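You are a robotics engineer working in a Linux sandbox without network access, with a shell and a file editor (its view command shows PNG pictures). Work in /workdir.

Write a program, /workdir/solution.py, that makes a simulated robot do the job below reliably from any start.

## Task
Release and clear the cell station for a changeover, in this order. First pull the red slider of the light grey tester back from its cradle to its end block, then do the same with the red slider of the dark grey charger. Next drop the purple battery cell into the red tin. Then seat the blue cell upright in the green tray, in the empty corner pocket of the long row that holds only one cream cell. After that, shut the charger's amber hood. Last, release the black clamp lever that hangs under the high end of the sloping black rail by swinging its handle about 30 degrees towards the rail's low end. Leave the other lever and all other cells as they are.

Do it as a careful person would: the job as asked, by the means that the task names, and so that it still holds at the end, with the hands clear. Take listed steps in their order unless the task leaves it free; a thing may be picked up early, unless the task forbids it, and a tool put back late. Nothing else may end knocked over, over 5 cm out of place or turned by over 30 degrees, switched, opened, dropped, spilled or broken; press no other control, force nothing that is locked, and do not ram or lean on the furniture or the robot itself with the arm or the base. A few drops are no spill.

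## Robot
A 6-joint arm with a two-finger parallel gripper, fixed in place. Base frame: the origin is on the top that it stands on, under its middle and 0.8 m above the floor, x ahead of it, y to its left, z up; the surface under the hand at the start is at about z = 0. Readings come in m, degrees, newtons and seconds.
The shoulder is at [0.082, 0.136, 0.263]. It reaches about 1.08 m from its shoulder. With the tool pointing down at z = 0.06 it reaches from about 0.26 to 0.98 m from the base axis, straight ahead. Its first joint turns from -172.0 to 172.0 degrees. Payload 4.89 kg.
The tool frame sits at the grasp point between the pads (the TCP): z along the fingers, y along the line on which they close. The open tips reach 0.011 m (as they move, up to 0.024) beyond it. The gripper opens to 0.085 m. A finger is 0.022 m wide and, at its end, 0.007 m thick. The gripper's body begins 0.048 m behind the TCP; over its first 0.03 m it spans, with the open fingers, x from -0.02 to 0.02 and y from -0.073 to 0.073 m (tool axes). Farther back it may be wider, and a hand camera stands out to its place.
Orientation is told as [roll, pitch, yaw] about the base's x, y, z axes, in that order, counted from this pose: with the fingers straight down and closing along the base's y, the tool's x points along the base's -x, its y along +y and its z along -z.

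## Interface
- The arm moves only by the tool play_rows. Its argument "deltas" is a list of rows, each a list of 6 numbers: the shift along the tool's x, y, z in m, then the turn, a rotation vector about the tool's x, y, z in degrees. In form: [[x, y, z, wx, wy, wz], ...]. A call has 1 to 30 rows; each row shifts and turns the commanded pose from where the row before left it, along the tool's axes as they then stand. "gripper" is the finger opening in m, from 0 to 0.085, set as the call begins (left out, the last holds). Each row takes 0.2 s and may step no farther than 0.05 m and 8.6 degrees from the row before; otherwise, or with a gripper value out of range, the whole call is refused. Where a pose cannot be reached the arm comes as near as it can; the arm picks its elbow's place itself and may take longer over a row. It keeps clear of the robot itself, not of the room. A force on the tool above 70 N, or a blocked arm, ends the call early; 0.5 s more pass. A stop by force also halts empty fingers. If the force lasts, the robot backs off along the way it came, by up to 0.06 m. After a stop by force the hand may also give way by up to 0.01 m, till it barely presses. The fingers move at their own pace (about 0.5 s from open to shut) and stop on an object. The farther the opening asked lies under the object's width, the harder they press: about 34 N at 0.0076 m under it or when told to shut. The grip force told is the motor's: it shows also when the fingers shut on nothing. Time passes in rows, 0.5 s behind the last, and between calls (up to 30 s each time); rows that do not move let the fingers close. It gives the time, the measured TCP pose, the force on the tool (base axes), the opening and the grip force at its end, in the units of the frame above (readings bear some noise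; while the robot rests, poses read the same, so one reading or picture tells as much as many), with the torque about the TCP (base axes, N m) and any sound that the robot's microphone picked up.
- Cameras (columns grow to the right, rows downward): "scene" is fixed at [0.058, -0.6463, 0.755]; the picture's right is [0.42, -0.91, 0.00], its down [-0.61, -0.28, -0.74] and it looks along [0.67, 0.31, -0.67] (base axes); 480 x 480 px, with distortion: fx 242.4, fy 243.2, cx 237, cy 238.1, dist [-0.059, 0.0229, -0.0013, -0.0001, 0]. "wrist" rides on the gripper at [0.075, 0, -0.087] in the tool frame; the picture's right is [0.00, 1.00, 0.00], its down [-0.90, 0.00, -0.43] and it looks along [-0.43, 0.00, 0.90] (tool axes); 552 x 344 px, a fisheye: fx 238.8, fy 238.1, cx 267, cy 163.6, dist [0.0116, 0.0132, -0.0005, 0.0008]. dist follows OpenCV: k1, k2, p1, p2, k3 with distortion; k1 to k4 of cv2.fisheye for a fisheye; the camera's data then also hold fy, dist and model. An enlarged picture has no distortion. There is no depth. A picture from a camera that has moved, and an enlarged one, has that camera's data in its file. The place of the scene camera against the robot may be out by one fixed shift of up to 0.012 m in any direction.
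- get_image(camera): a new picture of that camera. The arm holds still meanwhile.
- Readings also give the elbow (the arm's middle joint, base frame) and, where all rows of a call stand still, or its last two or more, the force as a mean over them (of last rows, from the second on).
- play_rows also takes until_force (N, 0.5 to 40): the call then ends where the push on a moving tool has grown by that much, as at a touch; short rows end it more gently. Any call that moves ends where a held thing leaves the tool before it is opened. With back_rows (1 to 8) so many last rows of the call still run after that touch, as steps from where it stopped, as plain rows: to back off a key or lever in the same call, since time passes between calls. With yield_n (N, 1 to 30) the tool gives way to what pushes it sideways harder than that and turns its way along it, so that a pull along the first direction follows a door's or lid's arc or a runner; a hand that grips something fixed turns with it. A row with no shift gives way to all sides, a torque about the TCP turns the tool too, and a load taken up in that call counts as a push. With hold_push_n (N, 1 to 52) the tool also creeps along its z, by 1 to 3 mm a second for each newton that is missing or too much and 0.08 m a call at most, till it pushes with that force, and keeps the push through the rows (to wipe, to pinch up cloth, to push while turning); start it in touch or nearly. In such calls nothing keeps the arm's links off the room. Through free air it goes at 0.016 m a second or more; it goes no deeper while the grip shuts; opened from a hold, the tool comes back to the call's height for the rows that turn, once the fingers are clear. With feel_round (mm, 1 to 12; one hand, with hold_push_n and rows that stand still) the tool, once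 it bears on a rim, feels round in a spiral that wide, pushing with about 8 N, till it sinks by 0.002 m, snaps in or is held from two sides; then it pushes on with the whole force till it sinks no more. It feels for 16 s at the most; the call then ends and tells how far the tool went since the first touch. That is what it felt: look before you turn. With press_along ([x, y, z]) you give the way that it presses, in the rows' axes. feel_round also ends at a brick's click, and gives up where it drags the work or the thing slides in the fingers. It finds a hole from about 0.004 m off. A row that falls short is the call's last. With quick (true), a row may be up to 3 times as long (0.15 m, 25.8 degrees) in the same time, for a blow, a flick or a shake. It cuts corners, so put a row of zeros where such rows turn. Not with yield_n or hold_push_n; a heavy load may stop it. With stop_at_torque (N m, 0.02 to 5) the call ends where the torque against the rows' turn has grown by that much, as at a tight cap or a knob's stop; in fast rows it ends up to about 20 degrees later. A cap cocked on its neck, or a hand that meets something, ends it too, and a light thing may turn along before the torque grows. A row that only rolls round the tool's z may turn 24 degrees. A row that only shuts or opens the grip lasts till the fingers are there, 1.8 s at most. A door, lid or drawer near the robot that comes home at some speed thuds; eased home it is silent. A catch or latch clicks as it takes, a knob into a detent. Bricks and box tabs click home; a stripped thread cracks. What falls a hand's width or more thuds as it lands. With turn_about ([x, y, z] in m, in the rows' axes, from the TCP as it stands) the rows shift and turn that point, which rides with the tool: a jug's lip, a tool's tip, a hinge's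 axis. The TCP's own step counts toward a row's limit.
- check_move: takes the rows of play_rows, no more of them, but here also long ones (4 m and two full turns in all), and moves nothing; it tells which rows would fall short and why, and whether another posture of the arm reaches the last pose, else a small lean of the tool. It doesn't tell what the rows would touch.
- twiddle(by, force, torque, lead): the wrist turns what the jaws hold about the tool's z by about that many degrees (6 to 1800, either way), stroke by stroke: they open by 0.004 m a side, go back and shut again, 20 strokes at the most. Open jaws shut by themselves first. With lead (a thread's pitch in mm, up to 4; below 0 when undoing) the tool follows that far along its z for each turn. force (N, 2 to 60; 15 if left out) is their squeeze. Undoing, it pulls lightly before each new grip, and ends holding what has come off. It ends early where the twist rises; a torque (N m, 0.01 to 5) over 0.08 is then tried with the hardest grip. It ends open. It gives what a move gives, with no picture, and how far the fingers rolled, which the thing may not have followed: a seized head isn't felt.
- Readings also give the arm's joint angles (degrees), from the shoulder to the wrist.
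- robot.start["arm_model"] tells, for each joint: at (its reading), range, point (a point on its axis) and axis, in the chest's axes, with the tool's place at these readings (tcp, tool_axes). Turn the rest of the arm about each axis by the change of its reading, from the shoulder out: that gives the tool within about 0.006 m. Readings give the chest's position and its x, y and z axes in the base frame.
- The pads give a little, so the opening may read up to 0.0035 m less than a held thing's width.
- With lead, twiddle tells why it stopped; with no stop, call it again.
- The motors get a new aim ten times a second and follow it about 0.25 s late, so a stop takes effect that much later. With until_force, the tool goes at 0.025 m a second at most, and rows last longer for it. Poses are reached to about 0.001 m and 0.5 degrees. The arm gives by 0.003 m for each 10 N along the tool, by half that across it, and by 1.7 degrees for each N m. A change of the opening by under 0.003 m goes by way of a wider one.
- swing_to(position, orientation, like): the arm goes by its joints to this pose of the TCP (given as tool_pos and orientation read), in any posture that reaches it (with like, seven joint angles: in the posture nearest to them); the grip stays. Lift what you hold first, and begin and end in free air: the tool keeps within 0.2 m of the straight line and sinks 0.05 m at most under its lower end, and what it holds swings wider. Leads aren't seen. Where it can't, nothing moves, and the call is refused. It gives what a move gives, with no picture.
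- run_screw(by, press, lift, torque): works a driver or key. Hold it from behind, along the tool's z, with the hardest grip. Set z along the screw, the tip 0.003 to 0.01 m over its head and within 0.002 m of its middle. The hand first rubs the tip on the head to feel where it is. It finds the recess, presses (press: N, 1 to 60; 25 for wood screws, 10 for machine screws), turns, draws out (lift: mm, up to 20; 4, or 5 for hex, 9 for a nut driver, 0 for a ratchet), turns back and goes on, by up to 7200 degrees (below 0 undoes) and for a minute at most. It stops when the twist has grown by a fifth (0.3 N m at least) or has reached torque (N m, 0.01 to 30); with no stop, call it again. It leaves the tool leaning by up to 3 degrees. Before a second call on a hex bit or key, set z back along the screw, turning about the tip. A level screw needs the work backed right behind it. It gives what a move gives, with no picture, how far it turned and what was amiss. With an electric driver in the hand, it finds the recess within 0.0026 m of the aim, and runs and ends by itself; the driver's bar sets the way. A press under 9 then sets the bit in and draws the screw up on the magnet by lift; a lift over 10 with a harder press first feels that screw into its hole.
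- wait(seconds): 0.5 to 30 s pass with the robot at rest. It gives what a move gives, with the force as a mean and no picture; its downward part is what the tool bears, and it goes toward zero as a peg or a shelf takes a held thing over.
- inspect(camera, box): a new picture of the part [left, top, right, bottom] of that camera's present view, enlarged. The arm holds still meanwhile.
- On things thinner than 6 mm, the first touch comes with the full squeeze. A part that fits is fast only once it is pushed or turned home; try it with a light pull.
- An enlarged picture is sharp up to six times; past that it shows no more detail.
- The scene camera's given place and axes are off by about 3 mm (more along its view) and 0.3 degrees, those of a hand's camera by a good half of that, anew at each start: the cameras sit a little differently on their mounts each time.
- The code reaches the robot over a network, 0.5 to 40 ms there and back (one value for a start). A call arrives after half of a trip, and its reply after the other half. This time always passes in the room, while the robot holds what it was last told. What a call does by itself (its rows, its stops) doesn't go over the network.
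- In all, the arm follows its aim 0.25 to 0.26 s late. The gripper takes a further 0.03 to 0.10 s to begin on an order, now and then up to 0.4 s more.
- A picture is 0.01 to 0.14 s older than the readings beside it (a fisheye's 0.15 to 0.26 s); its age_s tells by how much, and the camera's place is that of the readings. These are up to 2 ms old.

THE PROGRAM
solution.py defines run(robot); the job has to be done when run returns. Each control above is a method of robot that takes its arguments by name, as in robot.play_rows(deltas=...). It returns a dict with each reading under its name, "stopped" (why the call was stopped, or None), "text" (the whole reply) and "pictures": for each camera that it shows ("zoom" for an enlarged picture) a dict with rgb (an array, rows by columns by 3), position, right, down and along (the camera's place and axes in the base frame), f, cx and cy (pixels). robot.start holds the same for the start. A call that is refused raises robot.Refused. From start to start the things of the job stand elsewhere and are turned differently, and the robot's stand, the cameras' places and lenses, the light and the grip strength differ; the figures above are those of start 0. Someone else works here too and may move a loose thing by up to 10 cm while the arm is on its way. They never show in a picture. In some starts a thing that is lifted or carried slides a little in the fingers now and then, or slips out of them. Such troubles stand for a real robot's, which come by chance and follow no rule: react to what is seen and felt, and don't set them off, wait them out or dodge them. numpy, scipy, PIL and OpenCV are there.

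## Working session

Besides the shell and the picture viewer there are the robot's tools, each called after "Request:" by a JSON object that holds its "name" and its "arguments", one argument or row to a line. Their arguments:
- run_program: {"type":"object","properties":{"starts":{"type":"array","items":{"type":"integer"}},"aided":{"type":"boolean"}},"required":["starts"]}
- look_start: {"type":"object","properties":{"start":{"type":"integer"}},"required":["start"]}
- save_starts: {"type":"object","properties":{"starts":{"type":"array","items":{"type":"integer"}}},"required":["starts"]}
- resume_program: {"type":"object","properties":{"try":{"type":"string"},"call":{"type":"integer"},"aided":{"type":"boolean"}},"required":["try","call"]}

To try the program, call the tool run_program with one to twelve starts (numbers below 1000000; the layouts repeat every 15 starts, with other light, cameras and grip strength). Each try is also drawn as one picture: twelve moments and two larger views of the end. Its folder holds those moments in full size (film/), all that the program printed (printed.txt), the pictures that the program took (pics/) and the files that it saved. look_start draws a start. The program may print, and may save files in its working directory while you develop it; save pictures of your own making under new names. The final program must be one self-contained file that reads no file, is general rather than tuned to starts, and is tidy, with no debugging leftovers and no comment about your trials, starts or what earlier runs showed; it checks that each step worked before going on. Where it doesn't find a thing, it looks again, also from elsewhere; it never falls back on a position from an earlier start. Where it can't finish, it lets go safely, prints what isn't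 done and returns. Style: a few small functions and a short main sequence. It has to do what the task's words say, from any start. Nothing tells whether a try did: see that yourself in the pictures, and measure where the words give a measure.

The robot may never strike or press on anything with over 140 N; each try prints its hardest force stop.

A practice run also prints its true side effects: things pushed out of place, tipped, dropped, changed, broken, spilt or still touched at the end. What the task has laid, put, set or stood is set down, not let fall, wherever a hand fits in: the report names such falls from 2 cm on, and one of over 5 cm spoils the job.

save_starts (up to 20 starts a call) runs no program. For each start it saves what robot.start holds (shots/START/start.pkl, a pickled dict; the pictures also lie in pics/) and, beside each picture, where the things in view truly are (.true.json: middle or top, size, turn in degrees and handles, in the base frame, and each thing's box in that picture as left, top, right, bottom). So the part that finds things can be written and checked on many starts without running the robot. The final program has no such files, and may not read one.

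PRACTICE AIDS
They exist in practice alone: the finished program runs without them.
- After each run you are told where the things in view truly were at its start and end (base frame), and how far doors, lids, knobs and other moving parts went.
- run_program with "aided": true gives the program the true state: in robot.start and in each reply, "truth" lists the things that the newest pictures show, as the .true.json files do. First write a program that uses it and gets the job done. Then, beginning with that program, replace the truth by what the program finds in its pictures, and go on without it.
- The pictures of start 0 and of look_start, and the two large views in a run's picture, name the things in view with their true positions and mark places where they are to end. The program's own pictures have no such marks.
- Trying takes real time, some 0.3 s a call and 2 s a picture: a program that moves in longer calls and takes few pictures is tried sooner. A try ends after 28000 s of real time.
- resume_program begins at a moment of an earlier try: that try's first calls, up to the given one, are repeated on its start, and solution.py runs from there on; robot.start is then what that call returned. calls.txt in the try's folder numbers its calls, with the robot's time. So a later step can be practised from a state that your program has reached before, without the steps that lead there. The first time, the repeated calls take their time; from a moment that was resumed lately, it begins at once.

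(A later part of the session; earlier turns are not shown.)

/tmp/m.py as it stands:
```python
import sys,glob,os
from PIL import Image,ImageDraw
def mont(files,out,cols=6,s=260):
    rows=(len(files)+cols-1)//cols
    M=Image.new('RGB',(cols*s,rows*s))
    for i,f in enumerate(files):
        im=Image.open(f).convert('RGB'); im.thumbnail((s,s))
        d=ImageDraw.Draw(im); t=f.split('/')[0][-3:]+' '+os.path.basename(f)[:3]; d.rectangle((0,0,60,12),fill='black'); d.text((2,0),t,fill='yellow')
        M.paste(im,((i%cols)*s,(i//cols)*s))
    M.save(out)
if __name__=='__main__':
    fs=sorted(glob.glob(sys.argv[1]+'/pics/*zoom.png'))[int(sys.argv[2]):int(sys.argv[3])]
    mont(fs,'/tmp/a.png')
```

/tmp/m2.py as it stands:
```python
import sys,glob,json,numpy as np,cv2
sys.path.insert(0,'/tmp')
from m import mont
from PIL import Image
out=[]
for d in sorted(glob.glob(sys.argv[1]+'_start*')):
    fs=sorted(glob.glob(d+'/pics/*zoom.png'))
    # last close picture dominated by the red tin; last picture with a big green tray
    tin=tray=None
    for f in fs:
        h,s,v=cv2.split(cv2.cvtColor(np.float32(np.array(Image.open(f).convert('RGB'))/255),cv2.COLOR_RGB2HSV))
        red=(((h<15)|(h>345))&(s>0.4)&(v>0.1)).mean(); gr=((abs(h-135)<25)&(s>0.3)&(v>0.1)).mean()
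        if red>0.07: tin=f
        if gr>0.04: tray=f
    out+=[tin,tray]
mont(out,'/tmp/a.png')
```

View /tmp/a.png

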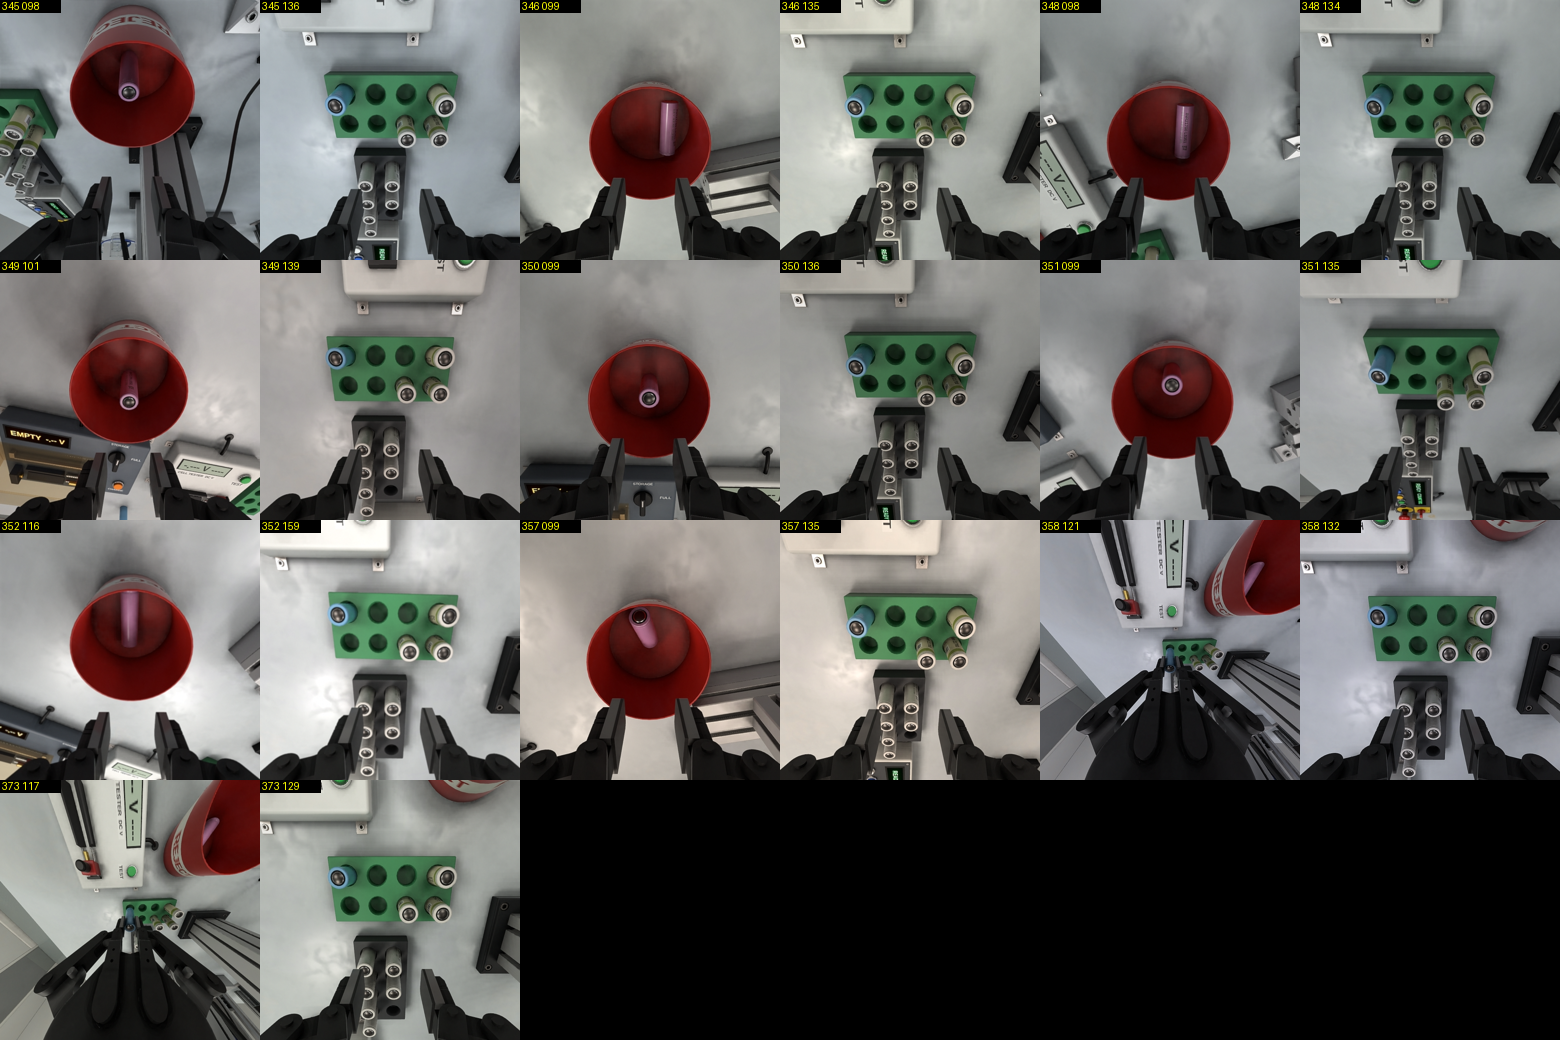

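Request:
{"name": "run_program", "arguments": {
  "starts": [353,354,355,356,359,362,364,367]
}}

```text
start 353: the program ran to its end; ended at 211 s after 146 calls; force stops 0; side effects: none; picture: runs/052_start353/film.png
truly, at the start (base frame, m): red tester probe middle [0.707, -0.378, 0.056], slid to 0.013 (shut 0.0, open 0.013); red charger probe middle [0.416, -0.382, 0.056], slid to 0.013 (shut 0.0, open 0.013); purple returned cell middle [0.899, -0.514, 0.035], turned -178.0 degrees; red reject tin middle [0.558, -0.151, 0.048], turned -146.0 degrees; blue returned cell middle [0.55, -0.443, 0.035], turned 0.0 degrees; green finished tray pocket one top [0.821, -0.325, 0.003], turned 0.0 degrees; amber charger hood middle [0.377, -0.318, 0.093], turned to 80.0 degrees (shut 0.0, open 80.0); left black clamp lever middle [1.014, -0.1, 0.209], turned to -0.0 degrees (shut 0.0, open 32.0)
truly, at the end (base frame, m): red tester probe middle [0.72, -0.378, 0.056], slid to 0.0 (shut 0.0, open 0.013); red charger probe middle [0.429, -0.382, 0.056], slid to 0.0001 (shut 0.0, open 0.013); red reject tin middle [0.558, -0.151, 0.048], turned -146.0 degrees; blue returned cell middle [0.82, -0.325, 0.038], turned 52.0 degrees; green finished tray pocket one top [0.821, -0.325, 0.003], turned 0.0 degrees; amber charger hood middle [0.377, -0.382, 0.073], turned to -0.0 degrees (shut 0.0, open 80.0); left black clamp lever middle [1.025, -0.1, 0.213], turned to 32.0 degrees (shut 0.0, open 32.0); new cell middle [0.933, -0.266, 0.038], turned -141.0 degrees; new cell middle [0.971, -0.266, 0.038], turned 136.0 degrees; new cell middle [0.933, -0.304, 0.038], turned -20.0 degrees; new cell middle [0.971, -0.304, 0.038], turned -176.0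 degrees; new cell middle [1.009, -0.304, 0.038], turned -9.0 degrees; labelled cell middle [0.859, -0.249, 0.038], turned -71.0 degrees; labelled cell middle [0.859, -0.211, 0.038], turned -46.0 degrees; new cell middle [1.047, -0.304, 0.038], turned 29.0 degrees; black infeed tray middle [0.99, -0.285, 0.013], turned 0.0 degrees
truly, parts that move: red tester probe slides from 0 (shut) to 13 (open) mm: 13 at the start, 0 to 13 on the way, 0 at the end; red charger probe slides from 0 (shut) to 13 (open) mm: 13 at the start, 0.1 to 13 on the way, 0.1 at the end; amber charger hood turns from 0 (shut) to 80 (open) degrees: 80 at the start, -0 to 80 on the way, -0 at the end; left black clamp lever turns from 0 (shut) to 32 (open) degrees: -0 at the start, -0 to 32 on the way, 32 at the end; green test button slides from 0 (shut) to 3 (open) mm: -0 at the start, -0 to -0 on the way, -0 at the end; orange charge button slides from 0 (shut) to 3 (open) mm: -0 at the start, -0 to -0 on the way, -0 at the end; black charge dial turns from 0 (shut) to 90 (open) degrees: 0 at the start, 0 to 0 on the way, 0 at the end; tester contact pin slides from 0 (shut) to 4 (open) mm: -0 at the start, -0 to -0 on the way, -0 at the end
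All steps are done.

start 354: the program ran to its end; ended at 209 s after 148 calls; force stops 0; side effects: none; picture: runs/052_start354/film.png
truly, at the start (base frame, m): red tester probe middle [0.697, 0.233, 0.056], slid to 0.013 (shut 0.0, open 0.013); red charger probe middle [0.494, 0.024, 0.056], slid to 0.013 (shut 0.0, open 0.013); purple returned cell middle [0.709, 0.03, 0.035], turned 105.0 degrees; red reject tin middle [0.349, 0.338, 0.048], turned 39.0 degrees; blue returned cell middle [0.645, 0.062, 0.035], turned 45.0 degrees; green finished tray pocket one top [0.753, 0.337, 0.003], turned 45.0 degrees; amber charger hood middle [0.421, 0.042, 0.093], turned to 80.0 degrees (shut 0.0, open 80.0); left black clamp lever middle [0.717, 0.646, 0.209], turned to -0.0 degrees (shut 0.0, open 32.0); orange charge button middle [0.55, 0.083, 0.045], slid to -0.0 (shut 0.0, open 0.003); black charge dial middle [0.482, 0.124, 0.049], turned to 0.0 degrees (shut 0.0, open 90.0)
truly, at the end (base frame, m): red tester probe middle [0.706, 0.242, 0.056], slid to 0.0 (shut 0.0, open 0.013); red charger probe middle [0.503, 0.033, 0.056], slid to 0.0001 (shut 0.0, open 0.013); red reject tin middle [0.349, 0.338, 0.048], turned 39.0 degrees; blue returned cell middle [0.753, 0.336, 0.038], turned 68.0 degrees; amber charger hood middle [0.466, -0.004, 0.073], turned to -0.0 degrees (shut 0.0, open 80.0); left black clamp lever middle [0.725, 0.654, 0.213], turned to 32.0 degrees (shut 0.0, open 32.0); new cell middle [0.791, 0.458, 0.038], turned -96.0 degrees; new cell middle [0.818, 0.485, 0.038], turned -179.0 degrees; new cell middle [0.818, 0.431, 0.038], turned 24.0 degrees; new cell middle [0.844, 0.458, 0.038], turned -131.0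 degrees; new cell middle [0.871, 0.485, 0.038], turned 36.0 degrees; labelled cell middle [0.726, 0.418, 0.038], turned -26.0 degrees; labelled cell middle [0.699, 0.445, 0.038], turned -1.0 degrees; new cell middle [0.898, 0.512, 0.038], turned 74.0 degrees; black infeed tray middle [0.844, 0.485, 0.013], turned 45.0 degrees; labelled cell middle [0.673, 0.418, 0.038], turned 108.0 degrees
truly, parts that move: red tester probe slides from 0 (shut) to 13 (open) mm: 13 at the start, 0 to 13 on the way, 0 at the end; red charger probe slides from 0 (shut) to 13 (open) mm: 13 at the start, 0.1 to 13 on the way, 0.1 at the end; amber charger hood turns from 0 (shut) to 80 (open) degrees: 80 at the start, -0 to 80 on the way, -0 at the end; left black clamp lever turns from 0 (shut) to 32 (open) degrees: -0 at the start, -0 to 32 on the way, 32 at the end; orange charge button slides from 0 (shut) to 3 (open) mm: -0 at the start, -0 to -0 on the way, -0 at the end; black charge dial turns from 0 (shut) to 90 (open) degrees: 0 at the start, 0 to 0 on the way, 0 at the end; green test button slides from 0 (shut) to 3 (open) mm: -0 at the start, -0 to -0 on the way, -0 at the end; charger contact pin slides from 0 (shut) to 4 (open) mm: -0 at the start, -0 to -0 on the way, -0 at the end
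All steps are done.

start 355: the program ran to its end; ended at 210 s after 144 calls; force stops 0; side effects: none; picture: runs/052_start355/film.png
truly, at the start (base frame, m): red tester probe middle [0.707, -0.328, 0.056], slid to 0.013 (shut 0.0, open 0.013); red charger probe middle [0.416, -0.332, 0.056], slid to 0.013 (shut 0.0, open 0.013); purple returned cell middle [0.751, -0.532, 0.035], turned -170.0 degrees; red reject tin middle [0.558, -0.127, 0.048], turned 139.0 degrees; blue returned cell middle [0.55, -0.438, 0.035], turned 0.0 degrees; green finished tray pocket one top [0.821, -0.32, 0.003], turned 0.0 degrees; amber charger hood middle [0.377, -0.268, 0.093], turned to 80.0 degrees (shut 0.0, open 80.0); left black clamp lever middle [1.014, -0.05, 0.209], turned to -0.0 degrees (shut 0.0, open 32.0)
truly, at the end (base frame, m): red tester probe middle [0.72, -0.328, 0.056], slid to 0.0002 (shut 0.0, open 0.013); red charger probe middle [0.429, -0.332, 0.056], slid to 0.0002 (shut 0.0, open 0.013); purple returned cell middle [0.556, -0.129, 0.015], turned -121.0 degrees; red reject tin middle [0.559, -0.128, 0.048], turned 139.0 degrees; amber charger hood middle [0.377, -0.332, 0.073], turned to -0.0 degrees (shut 0.0, open 80.0); left black clamp lever middle [1.025, -0.05, 0.213], turned to 32.0 degrees (shut 0.0, open 32.0); new cell middle [0.933, -0.261, 0.038], turned -141.0 degrees; new cell middle [0.971, -0.261, 0.038], turned 136.0 degrees; new cell middle [0.933, -0.299, 0.038], turned -20.0 degrees; new cell middle [0.971, -0.299, 0.038], turned -176.0 degrees; labelled cell middle [0.859, -0.206, 0.038], turned -46.0 degrees; labelled cell middle [0.859, -0.244, 0.038], turned -71.0 degrees; new cell middle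 [1.009, -0.299, 0.038], turned -9.0 degrees; labelled cell middle [0.821, -0.206, 0.038], turned 63.0 degrees; black infeed tray middle [0.99, -0.28, 0.013], turned 0.0 degrees; new cell middle [1.047, -0.299, 0.038], turned 29.0 degrees
truly, parts that move: red tester probe slides from 0 (shut) to 13 (open) mm: 13 at the start, 0.2 to 13 on the way, 0.2 at the end; red charger probe slides from 0 (shut) to 13 (open) mm: 13 at the start, 0.2 to 13 on the way, 0.2 at the end; amber charger hood turns from 0 (shut) to 80 (open) degrees: 80 at the start, -0 to 80 on the way, -0 at the end; left black clamp lever turns from 0 (shut) to 32 (open) degrees: -0 at the start, -0 to 32 on the way, 32 at the end; green test button slides from 0 (shut) to 3 (open) mm: -0 at the start, -0 to -0 on the way, -0 at the end; tester contact pin slides from 0 (shut) to 4 (open) mm: -0 at the start, -0 to -0 on the way, -0 at the end; orange charge button slides from 0 (shut) to 3 (open) mm: -0 at the start, -0 to -0 on the way, -0 at the end; black charge dial turns from 0 (shut) to 90 (open) degrees: 0 at the start, 0 to 0 on the way, 0 at the end
All steps are done.

start 356: the program ran to its end; ended at 205 s after 144 calls; force stops 0; side effects: none; picture: runs/052_start356/film.png
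truly, at the start (base frame, m): red tester probe middle [0.707, -0.378, 0.056], slid to 0.013 (shut 0.0, open 0.013); red charger probe middle [0.416, -0.382, 0.056], slid to 0.013 (shut 0.0, open 0.013); purple returned cell middle [0.508, -0.557, 0.035], turned 172.0 degrees; red reject tin middle [0.543, -0.183, 0.048], turned -80.0 degrees; blue returned cell middle [0.55, -0.453, 0.035], turned 0.0 degrees; green finished tray pocket one top [0.821, -0.335, 0.003], turned 0.0 degrees; amber charger hood middle [0.377, -0.318, 0.093], turned to 80.0 degrees (shut 0.0, open 80.0); left black clamp lever middle [1.014, -0.1, 0.209], turned to -0.0 degrees (shut 0.0, open 32.0); black charge dial middle [0.478, -0.303, 0.049], turned to 0.0 degrees (shut 0.0, open 90.0); orange charge button middle [0.498, -0.38, 0.045], slid to -0.0 (shut 0.0, open 0.003)
truly, at the end (base frame, m): red tester probe middle [0.72, -0.378, 0.056], slid to 0.0001 (shut 0.0, open 0.013); red charger probe middle [0.429, -0.382, 0.056], slid to 0.0001 (shut 0.0, open 0.013); purple returned cell middle [0.543, -0.181, 0.039], turned 168.0 degrees; red reject tin middle [0.543, -0.183, 0.048], turned -80.0 degrees; blue returned cell middle [0.821, -0.336, 0.038], turned 36.0 degrees; green finished tray pocket one top [0.821, -0.335, 0.003], turned 0.0 degrees; amber charger hood middle [0.377, -0.382, 0.073], turned to -0.0 degrees (shut 0.0, open 80.0); left black clamp lever middle [1.025, -0.1, 0.213], turned to 32.0 degrees (shut 0.0, open 32.0); new cell middle [0.933, -0.276, 0.038], turned -141.0 degrees; new cell middle [0.971, -0.276, 0.038], turned 136.0 degrees; new cell middle [0.933, -0.314, 0.038], turned -20.0 degrees; new cell middle [0.971, -0.314, 0.038], turned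 -176.0 degrees; new cell middle [1.009, -0.314, 0.038], turned -9.0 degrees; labelled cell middle [0.859, -0.259, 0.038], turned -71.0 degrees; labelled cell middle [0.859, -0.221, 0.038], turned -46.0 degrees; new cell middle [1.047, -0.314, 0.038], turned 29.0 degrees
truly, parts that move: red tester probe slides from 0 (shut) to 13 (open) mm: 13 at the start, 0.1 to 13 on the way, 0.1 at the end; red charger probe slides from 0 (shut) to 13 (open) mm: 13 at the start, 0.1 to 13 on the way, 0.1 at the end; amber charger hood turns from 0 (shut) to 80 (open) degrees: 80 at the start, -0 to 80 on the way, -0 at the end; left black clamp lever turns from 0 (shut) to 32 (open) degrees: -0 at the start, -0 to 32 on the way, 32 at the end; black charge dial turns from 0 (shut) to 90 (open) degrees: 0 at the start, 0 to 0 on the way, 0 at the end; orange charge button slides from 0 (shut) to 3 (open) mm: -0 at the start, -0 to -0 on the way, -0 at the end; charger contact pin slides from 0 (shut) to 4 (open) mm: -0 at the start, -0 to -0 on the way, -0 at the end; green test button slides from 0 (shut) to 3 (open) mm: -0 at the start, -0 to -0 on the way, -0 at the end
All steps are done.

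start 359: the program ran to its end; ended at 221 s after 144 calls; force stops 0; side effects: none; picture: runs/052_start359/film.png
truly, at the start (base frame, m): red tester probe middle [0.607, -0.328, 0.056], slid to 0.013 (shut 0.0, open 0.013); red charger probe middle [0.316, -0.332, 0.056], slid to 0.013 (shut 0.0, open 0.013); purple returned cell middle [0.559, -0.397, 0.035], turned 117.0 degrees; red reject tin middle [0.416, 0.08, 0.048], turned -68.0 degrees; blue returned cell middle [0.45, -0.384, 0.035], turned 0.0 degrees; green finished tray pocket one top [0.721, -0.266, 0.003], turned 0.0 degrees; amber charger hood middle [0.277, -0.268, 0.093], turned to 80.0 degrees (shut 0.0, open 80.0); left black clamp lever middle [0.914, -0.05, 0.209], turned to -0.0 degrees (shut 0.0, open 32.0); labelled cell middle [0.721, -0.152, 0.038], turned 63.0 degrees; green test button middle [0.628, -0.247, 0.045], slid to -0.0 (shut 0.0, open 0.003); labelled cell middle [0.759, -0.152, 0.038], turned -46.0 degrees; labelled cell middle [0.759, -0.19, 0.038], turned -71.0 degrees; green finished tray middle [0.74, -0.209, 0.013], turned 0.0 degrees; new cell middle [0.833, -0.207, 0.038], turned -141.0 degrees; new cell middle [0.833, -0.245, 0.038], turned -20.0 degrees; new cell middle [0.871, -0.207, 0.038], turned 136.0 degrees
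truly, at the end (base frame, m): red tester probe middle [0.62, -0.328, 0.056], slid to 0.0 (shut 0.0, open 0.013); red charger probe middle [0.329, -0.332, 0.056], slid to 0.0002 (shut 0.0, open 0.013); purple returned cell middle [0.431, 0.078, 0.039], turned -157.0 degrees; red reject tin middle [0.416, 0.08, 0.048], turned -68.0 degrees; blue returned cell middle [0.725, -0.266, 0.038], turned 11.0 degrees; green finished tray pocket one top [0.724, -0.265, 0.003], turned -1.0 degrees; amber charger hood middle [0.277, -0.332, 0.073], turned to -0.0 degrees (shut 0.0, open 80.0); left black clamp lever middle [0.925, -0.05, 0.213], turned to 32.0 degrees (shut 0.0, open 32.0); new cell middle [0.833, -0.207, 0.038], turned -141.0 degrees; new cell middle [0.871, -0.207, 0.038], turned 136.0 degrees; new cell middle [0.833, -0.245, 0.038], turned -20.0 degrees; new cell middle [0.871, -0.245, 0.038], turned -176.0 degrees; new cell middle [0.909, -0.245, 0.038], turned -9.0 degrees; labelled cell middle [0.764, -0.19, 0.038], turned -72.0 degrees; new cell middle [0.947, -0.245, 0.038], turned 29.0 degrees; labelled cell middle [0.764, -0.152, 0.038], turned -47.0 degrees
truly, parts that move: red tester probe slides from 0 (shut) to 13 (open) mm: 13 at the start, -0 to 13 on the way, 0 at the end; red charger probe slides from 0 (shut) to 13 (open) mm: 13 at the start, 0.2 to 13 on the way, 0.2 at the end; amber charger hood turns from 0 (shut) to 80 (open) degrees: 80 at the start, -0 to 80 on the way, -0 at the end; left black clamp lever turns from 0 (shut) to 32 (open) degrees: -0 at the start, -0 to 32 on the way, 32 at the end; green test button slides from 0 (shut) to 3 (open) mm: -0 at the start, -0 to -0 on the way, -0 at the end; black charge dial turns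 from 0 (shut) to 90 (open) degrees: 0 at the start, 0 to 0 on the way, 0 at the end; orange charge button slides from 0 (shut) to 3 (open) mm: -0 at the start, -0 to -0 on the way, -0 at the end; top left drawer slides from 0 (shut) to 380 (open) mm: 0 at the start, 0 to 0 on the way, 0 at the end
All steps are done.

start 362: the program ran to its end; ended at 227 s after 146 calls; force stops 0; side effects: none; picture: runs/052_start362/film.png
truly, at the start (base frame, m): red tester probe middle [0.268, -0.732, 0.056], slid to 0.013 (shut 0.0, open 0.013); red charger probe middle [0.06, -0.529, 0.056], slid to 0.013 (shut 0.0, open 0.013); purple returned cell middle [-0.064, -0.746, 0.035], turned -90.0 degrees; red reject tin middle [0.395, -0.518, 0.048], turned -176.0 degrees; blue returned cell middle [0.09, -0.688, 0.035], turned -45.0 degrees; green finished tray pocket one top [0.365, -0.796, 0.003], turned -45.0 degrees; amber charger hood middle [0.077, -0.456, 0.093], turned to 80.0 degrees (shut 0.0, open 80.0); left black clamp lever middle [0.682, -0.752, 0.209], turned to -0.0 degrees (shut 0.0, open 32.0)
truly, at the end (base frame, m): red tester probe middle [0.277, -0.741, 0.056], slid to 0.0 (shut 0.0, open 0.013); purple returned cell middle [0.401, -0.529, 0.039], turned -50.0 degrees; red reject tin middle [0.395, -0.518, 0.048], turned -176.0 degrees; amber charger hood middle [0.032, -0.502, 0.073], turned to -0.0 degrees (shut 0.0, open 80.0); left black clamp lever middle [0.689, -0.76, 0.213], turned to 32.0 degrees (shut 0.0, open 32.0); new cell middle [0.486, -0.834, 0.038], turned 174.0 degrees; new cell middle [0.513, -0.861, 0.038], turned 91.0 degrees; new cell middle [0.459, -0.861, 0.038], turned -65.0 degrees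; new cell middle [0.486, -0.887, 0.038], turned 139.0 degrees; labelled cell middle [0.45, -0.773, 0.038], turned -117.0 degrees; labelled cell middle [0.477, -0.746, 0.038], turned -91.0 degrees; new cell middle [0.513, -0.914, 0.038], turned -54.0 degrees; black infeed tray middle [0.513, -0.887, 0.013], turned -45.0 degrees; new cell middle [0.54, -0.941, 0.038], turned -16.0 degrees; labelled cell middle [0.45, -0.719, 0.038], turned 17.0 degrees; green finished tray middle [0.423, -0.773, 0.013], turned -46.0 degrees
truly, parts that move: red tester probe slides from 0 (shut) to 13 (open) mm: 13 at the start, 0 to 13 on the way, 0 at the end; red charger probe slides from 0 (shut) to 13 (open) mm: 13 at the start, 0.1 to 13 on the way, 0.1 at the end; amber charger hood turns from 0 (shut) to 80 (open) degrees: 80 at the start, -0 to 80 on the way, -0 at the end; left black clamp lever turns from 0 (shut) to 32 (open) degrees: -0 at the start, -0 to 32 on the way, 32 at the end; black charge dial turns from 0 (shut) to 90 (open) degrees: 0 at the start, 0 to 0 on the way, 0 at the end; green test button slides from 0 (shut) to 3 (open) mm: -0 at the start, -0 to -0 on the way, -0 at the end; tester contact pin slides from 0 (shut) to 4 (open) mm: -0 at the start, -0 to -0 on the way, -0 at the end; orange charge button slides from 0 (shut) to 3 (open) mm: -0 at the start, -0 to -0 on the way, -0 at the end
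All steps are done.

start 364: the program ran to its end; ended at 209 s after 150 calls; force stops 0; side effects: none; picture: runs/052_start364/film.png
truly, at the start (base frame, m): red tester probe middle [0.607, -0.328, 0.056], slid to 0.013 (shut 0.0, open 0.013); red charger probe middle [0.316, -0.332, 0.056], slid to 0.013 (shut 0.0, open 0.013); purple returned cell middle [0.399, -0.47, 0.035], turned -152.0 degrees; red reject tin middle [0.361, -0.111, 0.048], turned 161.0 degrees; blue returned cell middle [0.45, -0.495, 0.035], turned 0.0 degrees; green finished tray pocket one top [0.721, -0.377, 0.003], turned 0.0 degrees; amber charger hood middle [0.277, -0.268, 0.093], turned to 80.0 degrees (shut 0.0, open 80.0); left black clamp lever middle [0.914, -0.05, 0.209], turned to -0.0 degrees (shut 0.0, open 32.0); orange charge button middle [0.398, -0.33, 0.045], slid to -0.0 (shut 0.0, open 0.003); black charge dial middle [0.378, -0.253, 0.049], turned to 0.0 degrees (shut 0.0, open 90.0)
truly, at the end (base frame, m): red charger probe middle [0.329, -0.332, 0.056], slid to 0.0001 (shut 0.0, open 0.013); purple returned cell middle [0.364, -0.125, 0.039], turned -175.0 degrees; red reject tin middle [0.361, -0.111, 0.048], turned 161.0 degrees; amber charger hood middle [0.277, -0.332, 0.073], turned to -0.0 degrees (shut 0.0, open 80.0); left black clamp lever middle [0.925, -0.05, 0.213], turned to 32.0 degrees (shut 0.0, open 32.0); new cell middle [0.833, -0.318, 0.038], turned -141.0 degrees; new cell middle [0.871, -0.318, 0.038], turned 136.0 degrees; new cell middle [0.833, -0.356, 0.038], turned -20.0 degrees; new cell middle [0.871, -0.356, 0.038], turned -176.0 degrees; new cell middle [0.909, -0.356, 0.038], turned -9.0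 degrees; black infeed tray middle [0.89, -0.337, 0.013], turned 0.0 degrees; new cell middle [0.947, -0.356, 0.038], turned 29.0 degrees; green finished tray middle [0.74, -0.32, 0.013], turned 0.0 degrees; white feed button middle [1.029, -0.333, 0.057], slid to -0.0 (shut 0.0, open 0.003); battery cell middle [1.014, 0.009, 0.319], turned 180.0 degrees; blue push button middle [1.069, -0.333, 0.057], slid to -0.0 (shut 0.0, open 0.003)
truly, parts that move: red tester probe slides from 0 (shut) to 13 (open) mm: 13 at the start, 0.1 to 13 on the way, 0.1 at the end; red charger probe slides from 0 (shut) to 13 (open) mm: 13 at the start, 0.1 to 13 on the way, 0.1 at the end; amber charger hood turns from 0 (shut) to 80 (open) degrees: 80 at the start, -0 to 80 on the way, -0 at the end; left black clamp lever turns from 0 (shut) to 32 (open) degrees: -0 at the start, -0 to 32 on the way, 32 at the end; orange charge button slides from 0 (shut) to 3 (open) mm: -0 at the start, -0 to -0 on the way, -0 at the end; black charge dial turns from 0 (shut) to 90 (open) degrees: 0 at the start, 0 to 0 on the way, 0 at the end; tester contact pin slides from 0 (shut) to 4 (open) mm: -0 at the start, -0 to -0 on the way, -0 at the end; green test button slides from 0 (shut) to 3 (open) mm: -0 at the start, -0 to -0 on the way, -0 at the end
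All steps are done.

start 367: the program ran to its end; ended at 209 s after 147 calls; force stops 0; side effects: none; picture: runs/052_start367/film.png
truly, at the start (base frame, m): red tester probe middle [0.661, 0.197, 0.056], slid to 0.013 (shut 0.0, open 0.013); red charger probe middle [0.458, -0.011, 0.056], slid to 0.013 (shut 0.0, open 0.013); purple returned cell middle [0.753, 0.008, 0.035], turned -95.0 degrees; red reject tin middle [0.226, 0.274, 0.048], turned -128.0 degrees; blue returned cell middle [0.595, 0.041, 0.035], turned 45.0 degrees; green finished tray pocket one top [0.704, 0.316, 0.003], turned 45.0 degrees; amber charger hood middle [0.385, 0.006, 0.093], turned to 80.0 degrees (shut 0.0, open 80.0); left black clamp lever middle [0.682, 0.611, 0.209], turned to -0.0 degrees (shut 0.0, open 32.0); black charge dial middle [0.446, 0.088, 0.049], turned to 0.0 degrees (shut 0.0, open 90.0); orange charge button middle [0.515, 0.048, 0.045], slid to -0.0 (shut 0.0, open 0.003)
truly, at the end (base frame, m): red tester probe middle [0.671, 0.207, 0.056], slid to 0.0 (shut 0.0, open 0.013); red charger probe middle [0.467, -0.002, 0.056], slid to 0.0002 (shut 0.0, open 0.013); red reject tin middle [0.224, 0.274, 0.048], turned -128.0 degrees; blue returned cell middle [0.704, 0.316, 0.038], turned 101.0 degrees; green finished tray pocket one top [0.704, 0.316, 0.003], turned 45.0 degrees; amber charger hood middle [0.431, -0.039, 0.073], turned to -0.0 degrees (shut 0.0, open 80.0); left black clamp lever middle [0.689, 0.619, 0.213], turned to 32.0 degrees (shut 0.0, open 32.0); new cell middle [0.741, 0.437, 0.038], turned -96.0 degrees; new cell middle [0.768, 0.464, 0.038], turned -179.0 degrees; new cell middle [0.768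, 0.41, 0.038], turned 24.0 degrees; new cell middle [0.795, 0.437, 0.038], turned -131.0 degrees; new cell middle [0.822, 0.464, 0.038], turned 36.0 degrees; labelled cell middle [0.677, 0.397, 0.038], turned -26.0 degrees; labelled cell middle [0.65, 0.423, 0.038], turned -1.0 degrees; new cell middle [0.849, 0.491, 0.038], turned 74.0 degrees; black infeed tray middle [0.795, 0.464, 0.013], turned 45.0 degrees
truly, parts that move: red tester probe slides from 0 (shut) to 13 (open) mm: 13 at the start, 0 to 13 on the way, 0 at the end; red charger probe slides from 0 (shut) to 13 (open) mm: 13 at the start, 0.2 to 13 on the way, 0.2 at the end; amber charger hood turns from 0 (shut) to 80 (open) degrees: 80 at the start, -0 to 80 on the way, -0 at the end; left black clamp lever turns from 0 (shut) to 32 (open) degrees: -0 at the start, -0 to 32 on the way, 32 at the end; black charge dial turns from 0 (shut) to 90 (open) degrees: 0 at the start, 0 to 0 on the way, 0 at the end; orange charge button slides from 0 (shut) to 3 (open) mm: -0 at the start, -0 to -0 on the way, -0 at the end; green test button slides from 0 (shut) to 3 (open) mm: -0 at the start, -0 to -0 on the way, -0 at the end; top left drawer slides from 0 (shut) to 380 (open) mm: 0 at the start, 0 to 0 on the way, 0 at the end
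All steps are done.
```

```bash
cd /workdir/runs; python3 /tmp/m2.py 052; cmp ../solution.py 052_start367/solution.py && cmp ../solution.py 051_start358/solution.py && echo "same file as tested"; cat 051_start*/printed.txt 052_start*/printed.txt | sort | uniq -c; grep -nE "open\(|pickle|truth|start[0-9]" ../solution.py; for d in 051_start* 052_start*; do echo -n "$d waits=$(grep -c wait $d/calls.txt); "; done
```

```text
same file as tested
     18 All steps are done.
051_start345 waits=2; 051_start346 waits=1; 051_start348 waits=1; 051_start349 waits=1; 051_start350 waits=1; 051_start351 waits=1; 051_start352 waits=2; 051_start357 waits=1; 051_start358 waits=1; 051_start373 waits=1; 052_start353 waits=1; 052_start354 waits=1; 052_start355 waits=1; 052_start356 waits=1; 052_start359 waits=1; 052_start362 waits=1; 052_start364 waits=1; 052_start367 waits=1; 
```

View /tmp/a.png

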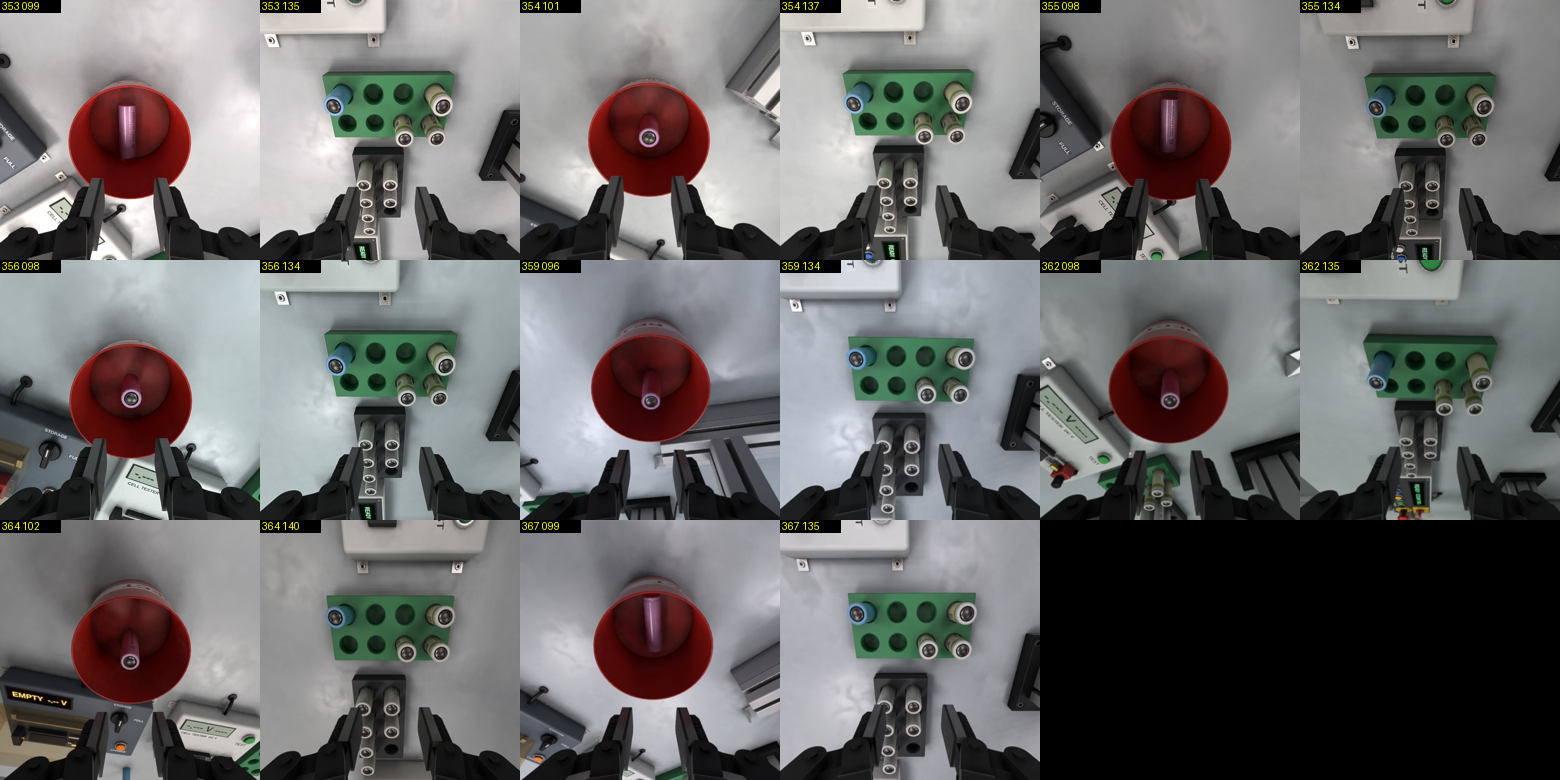

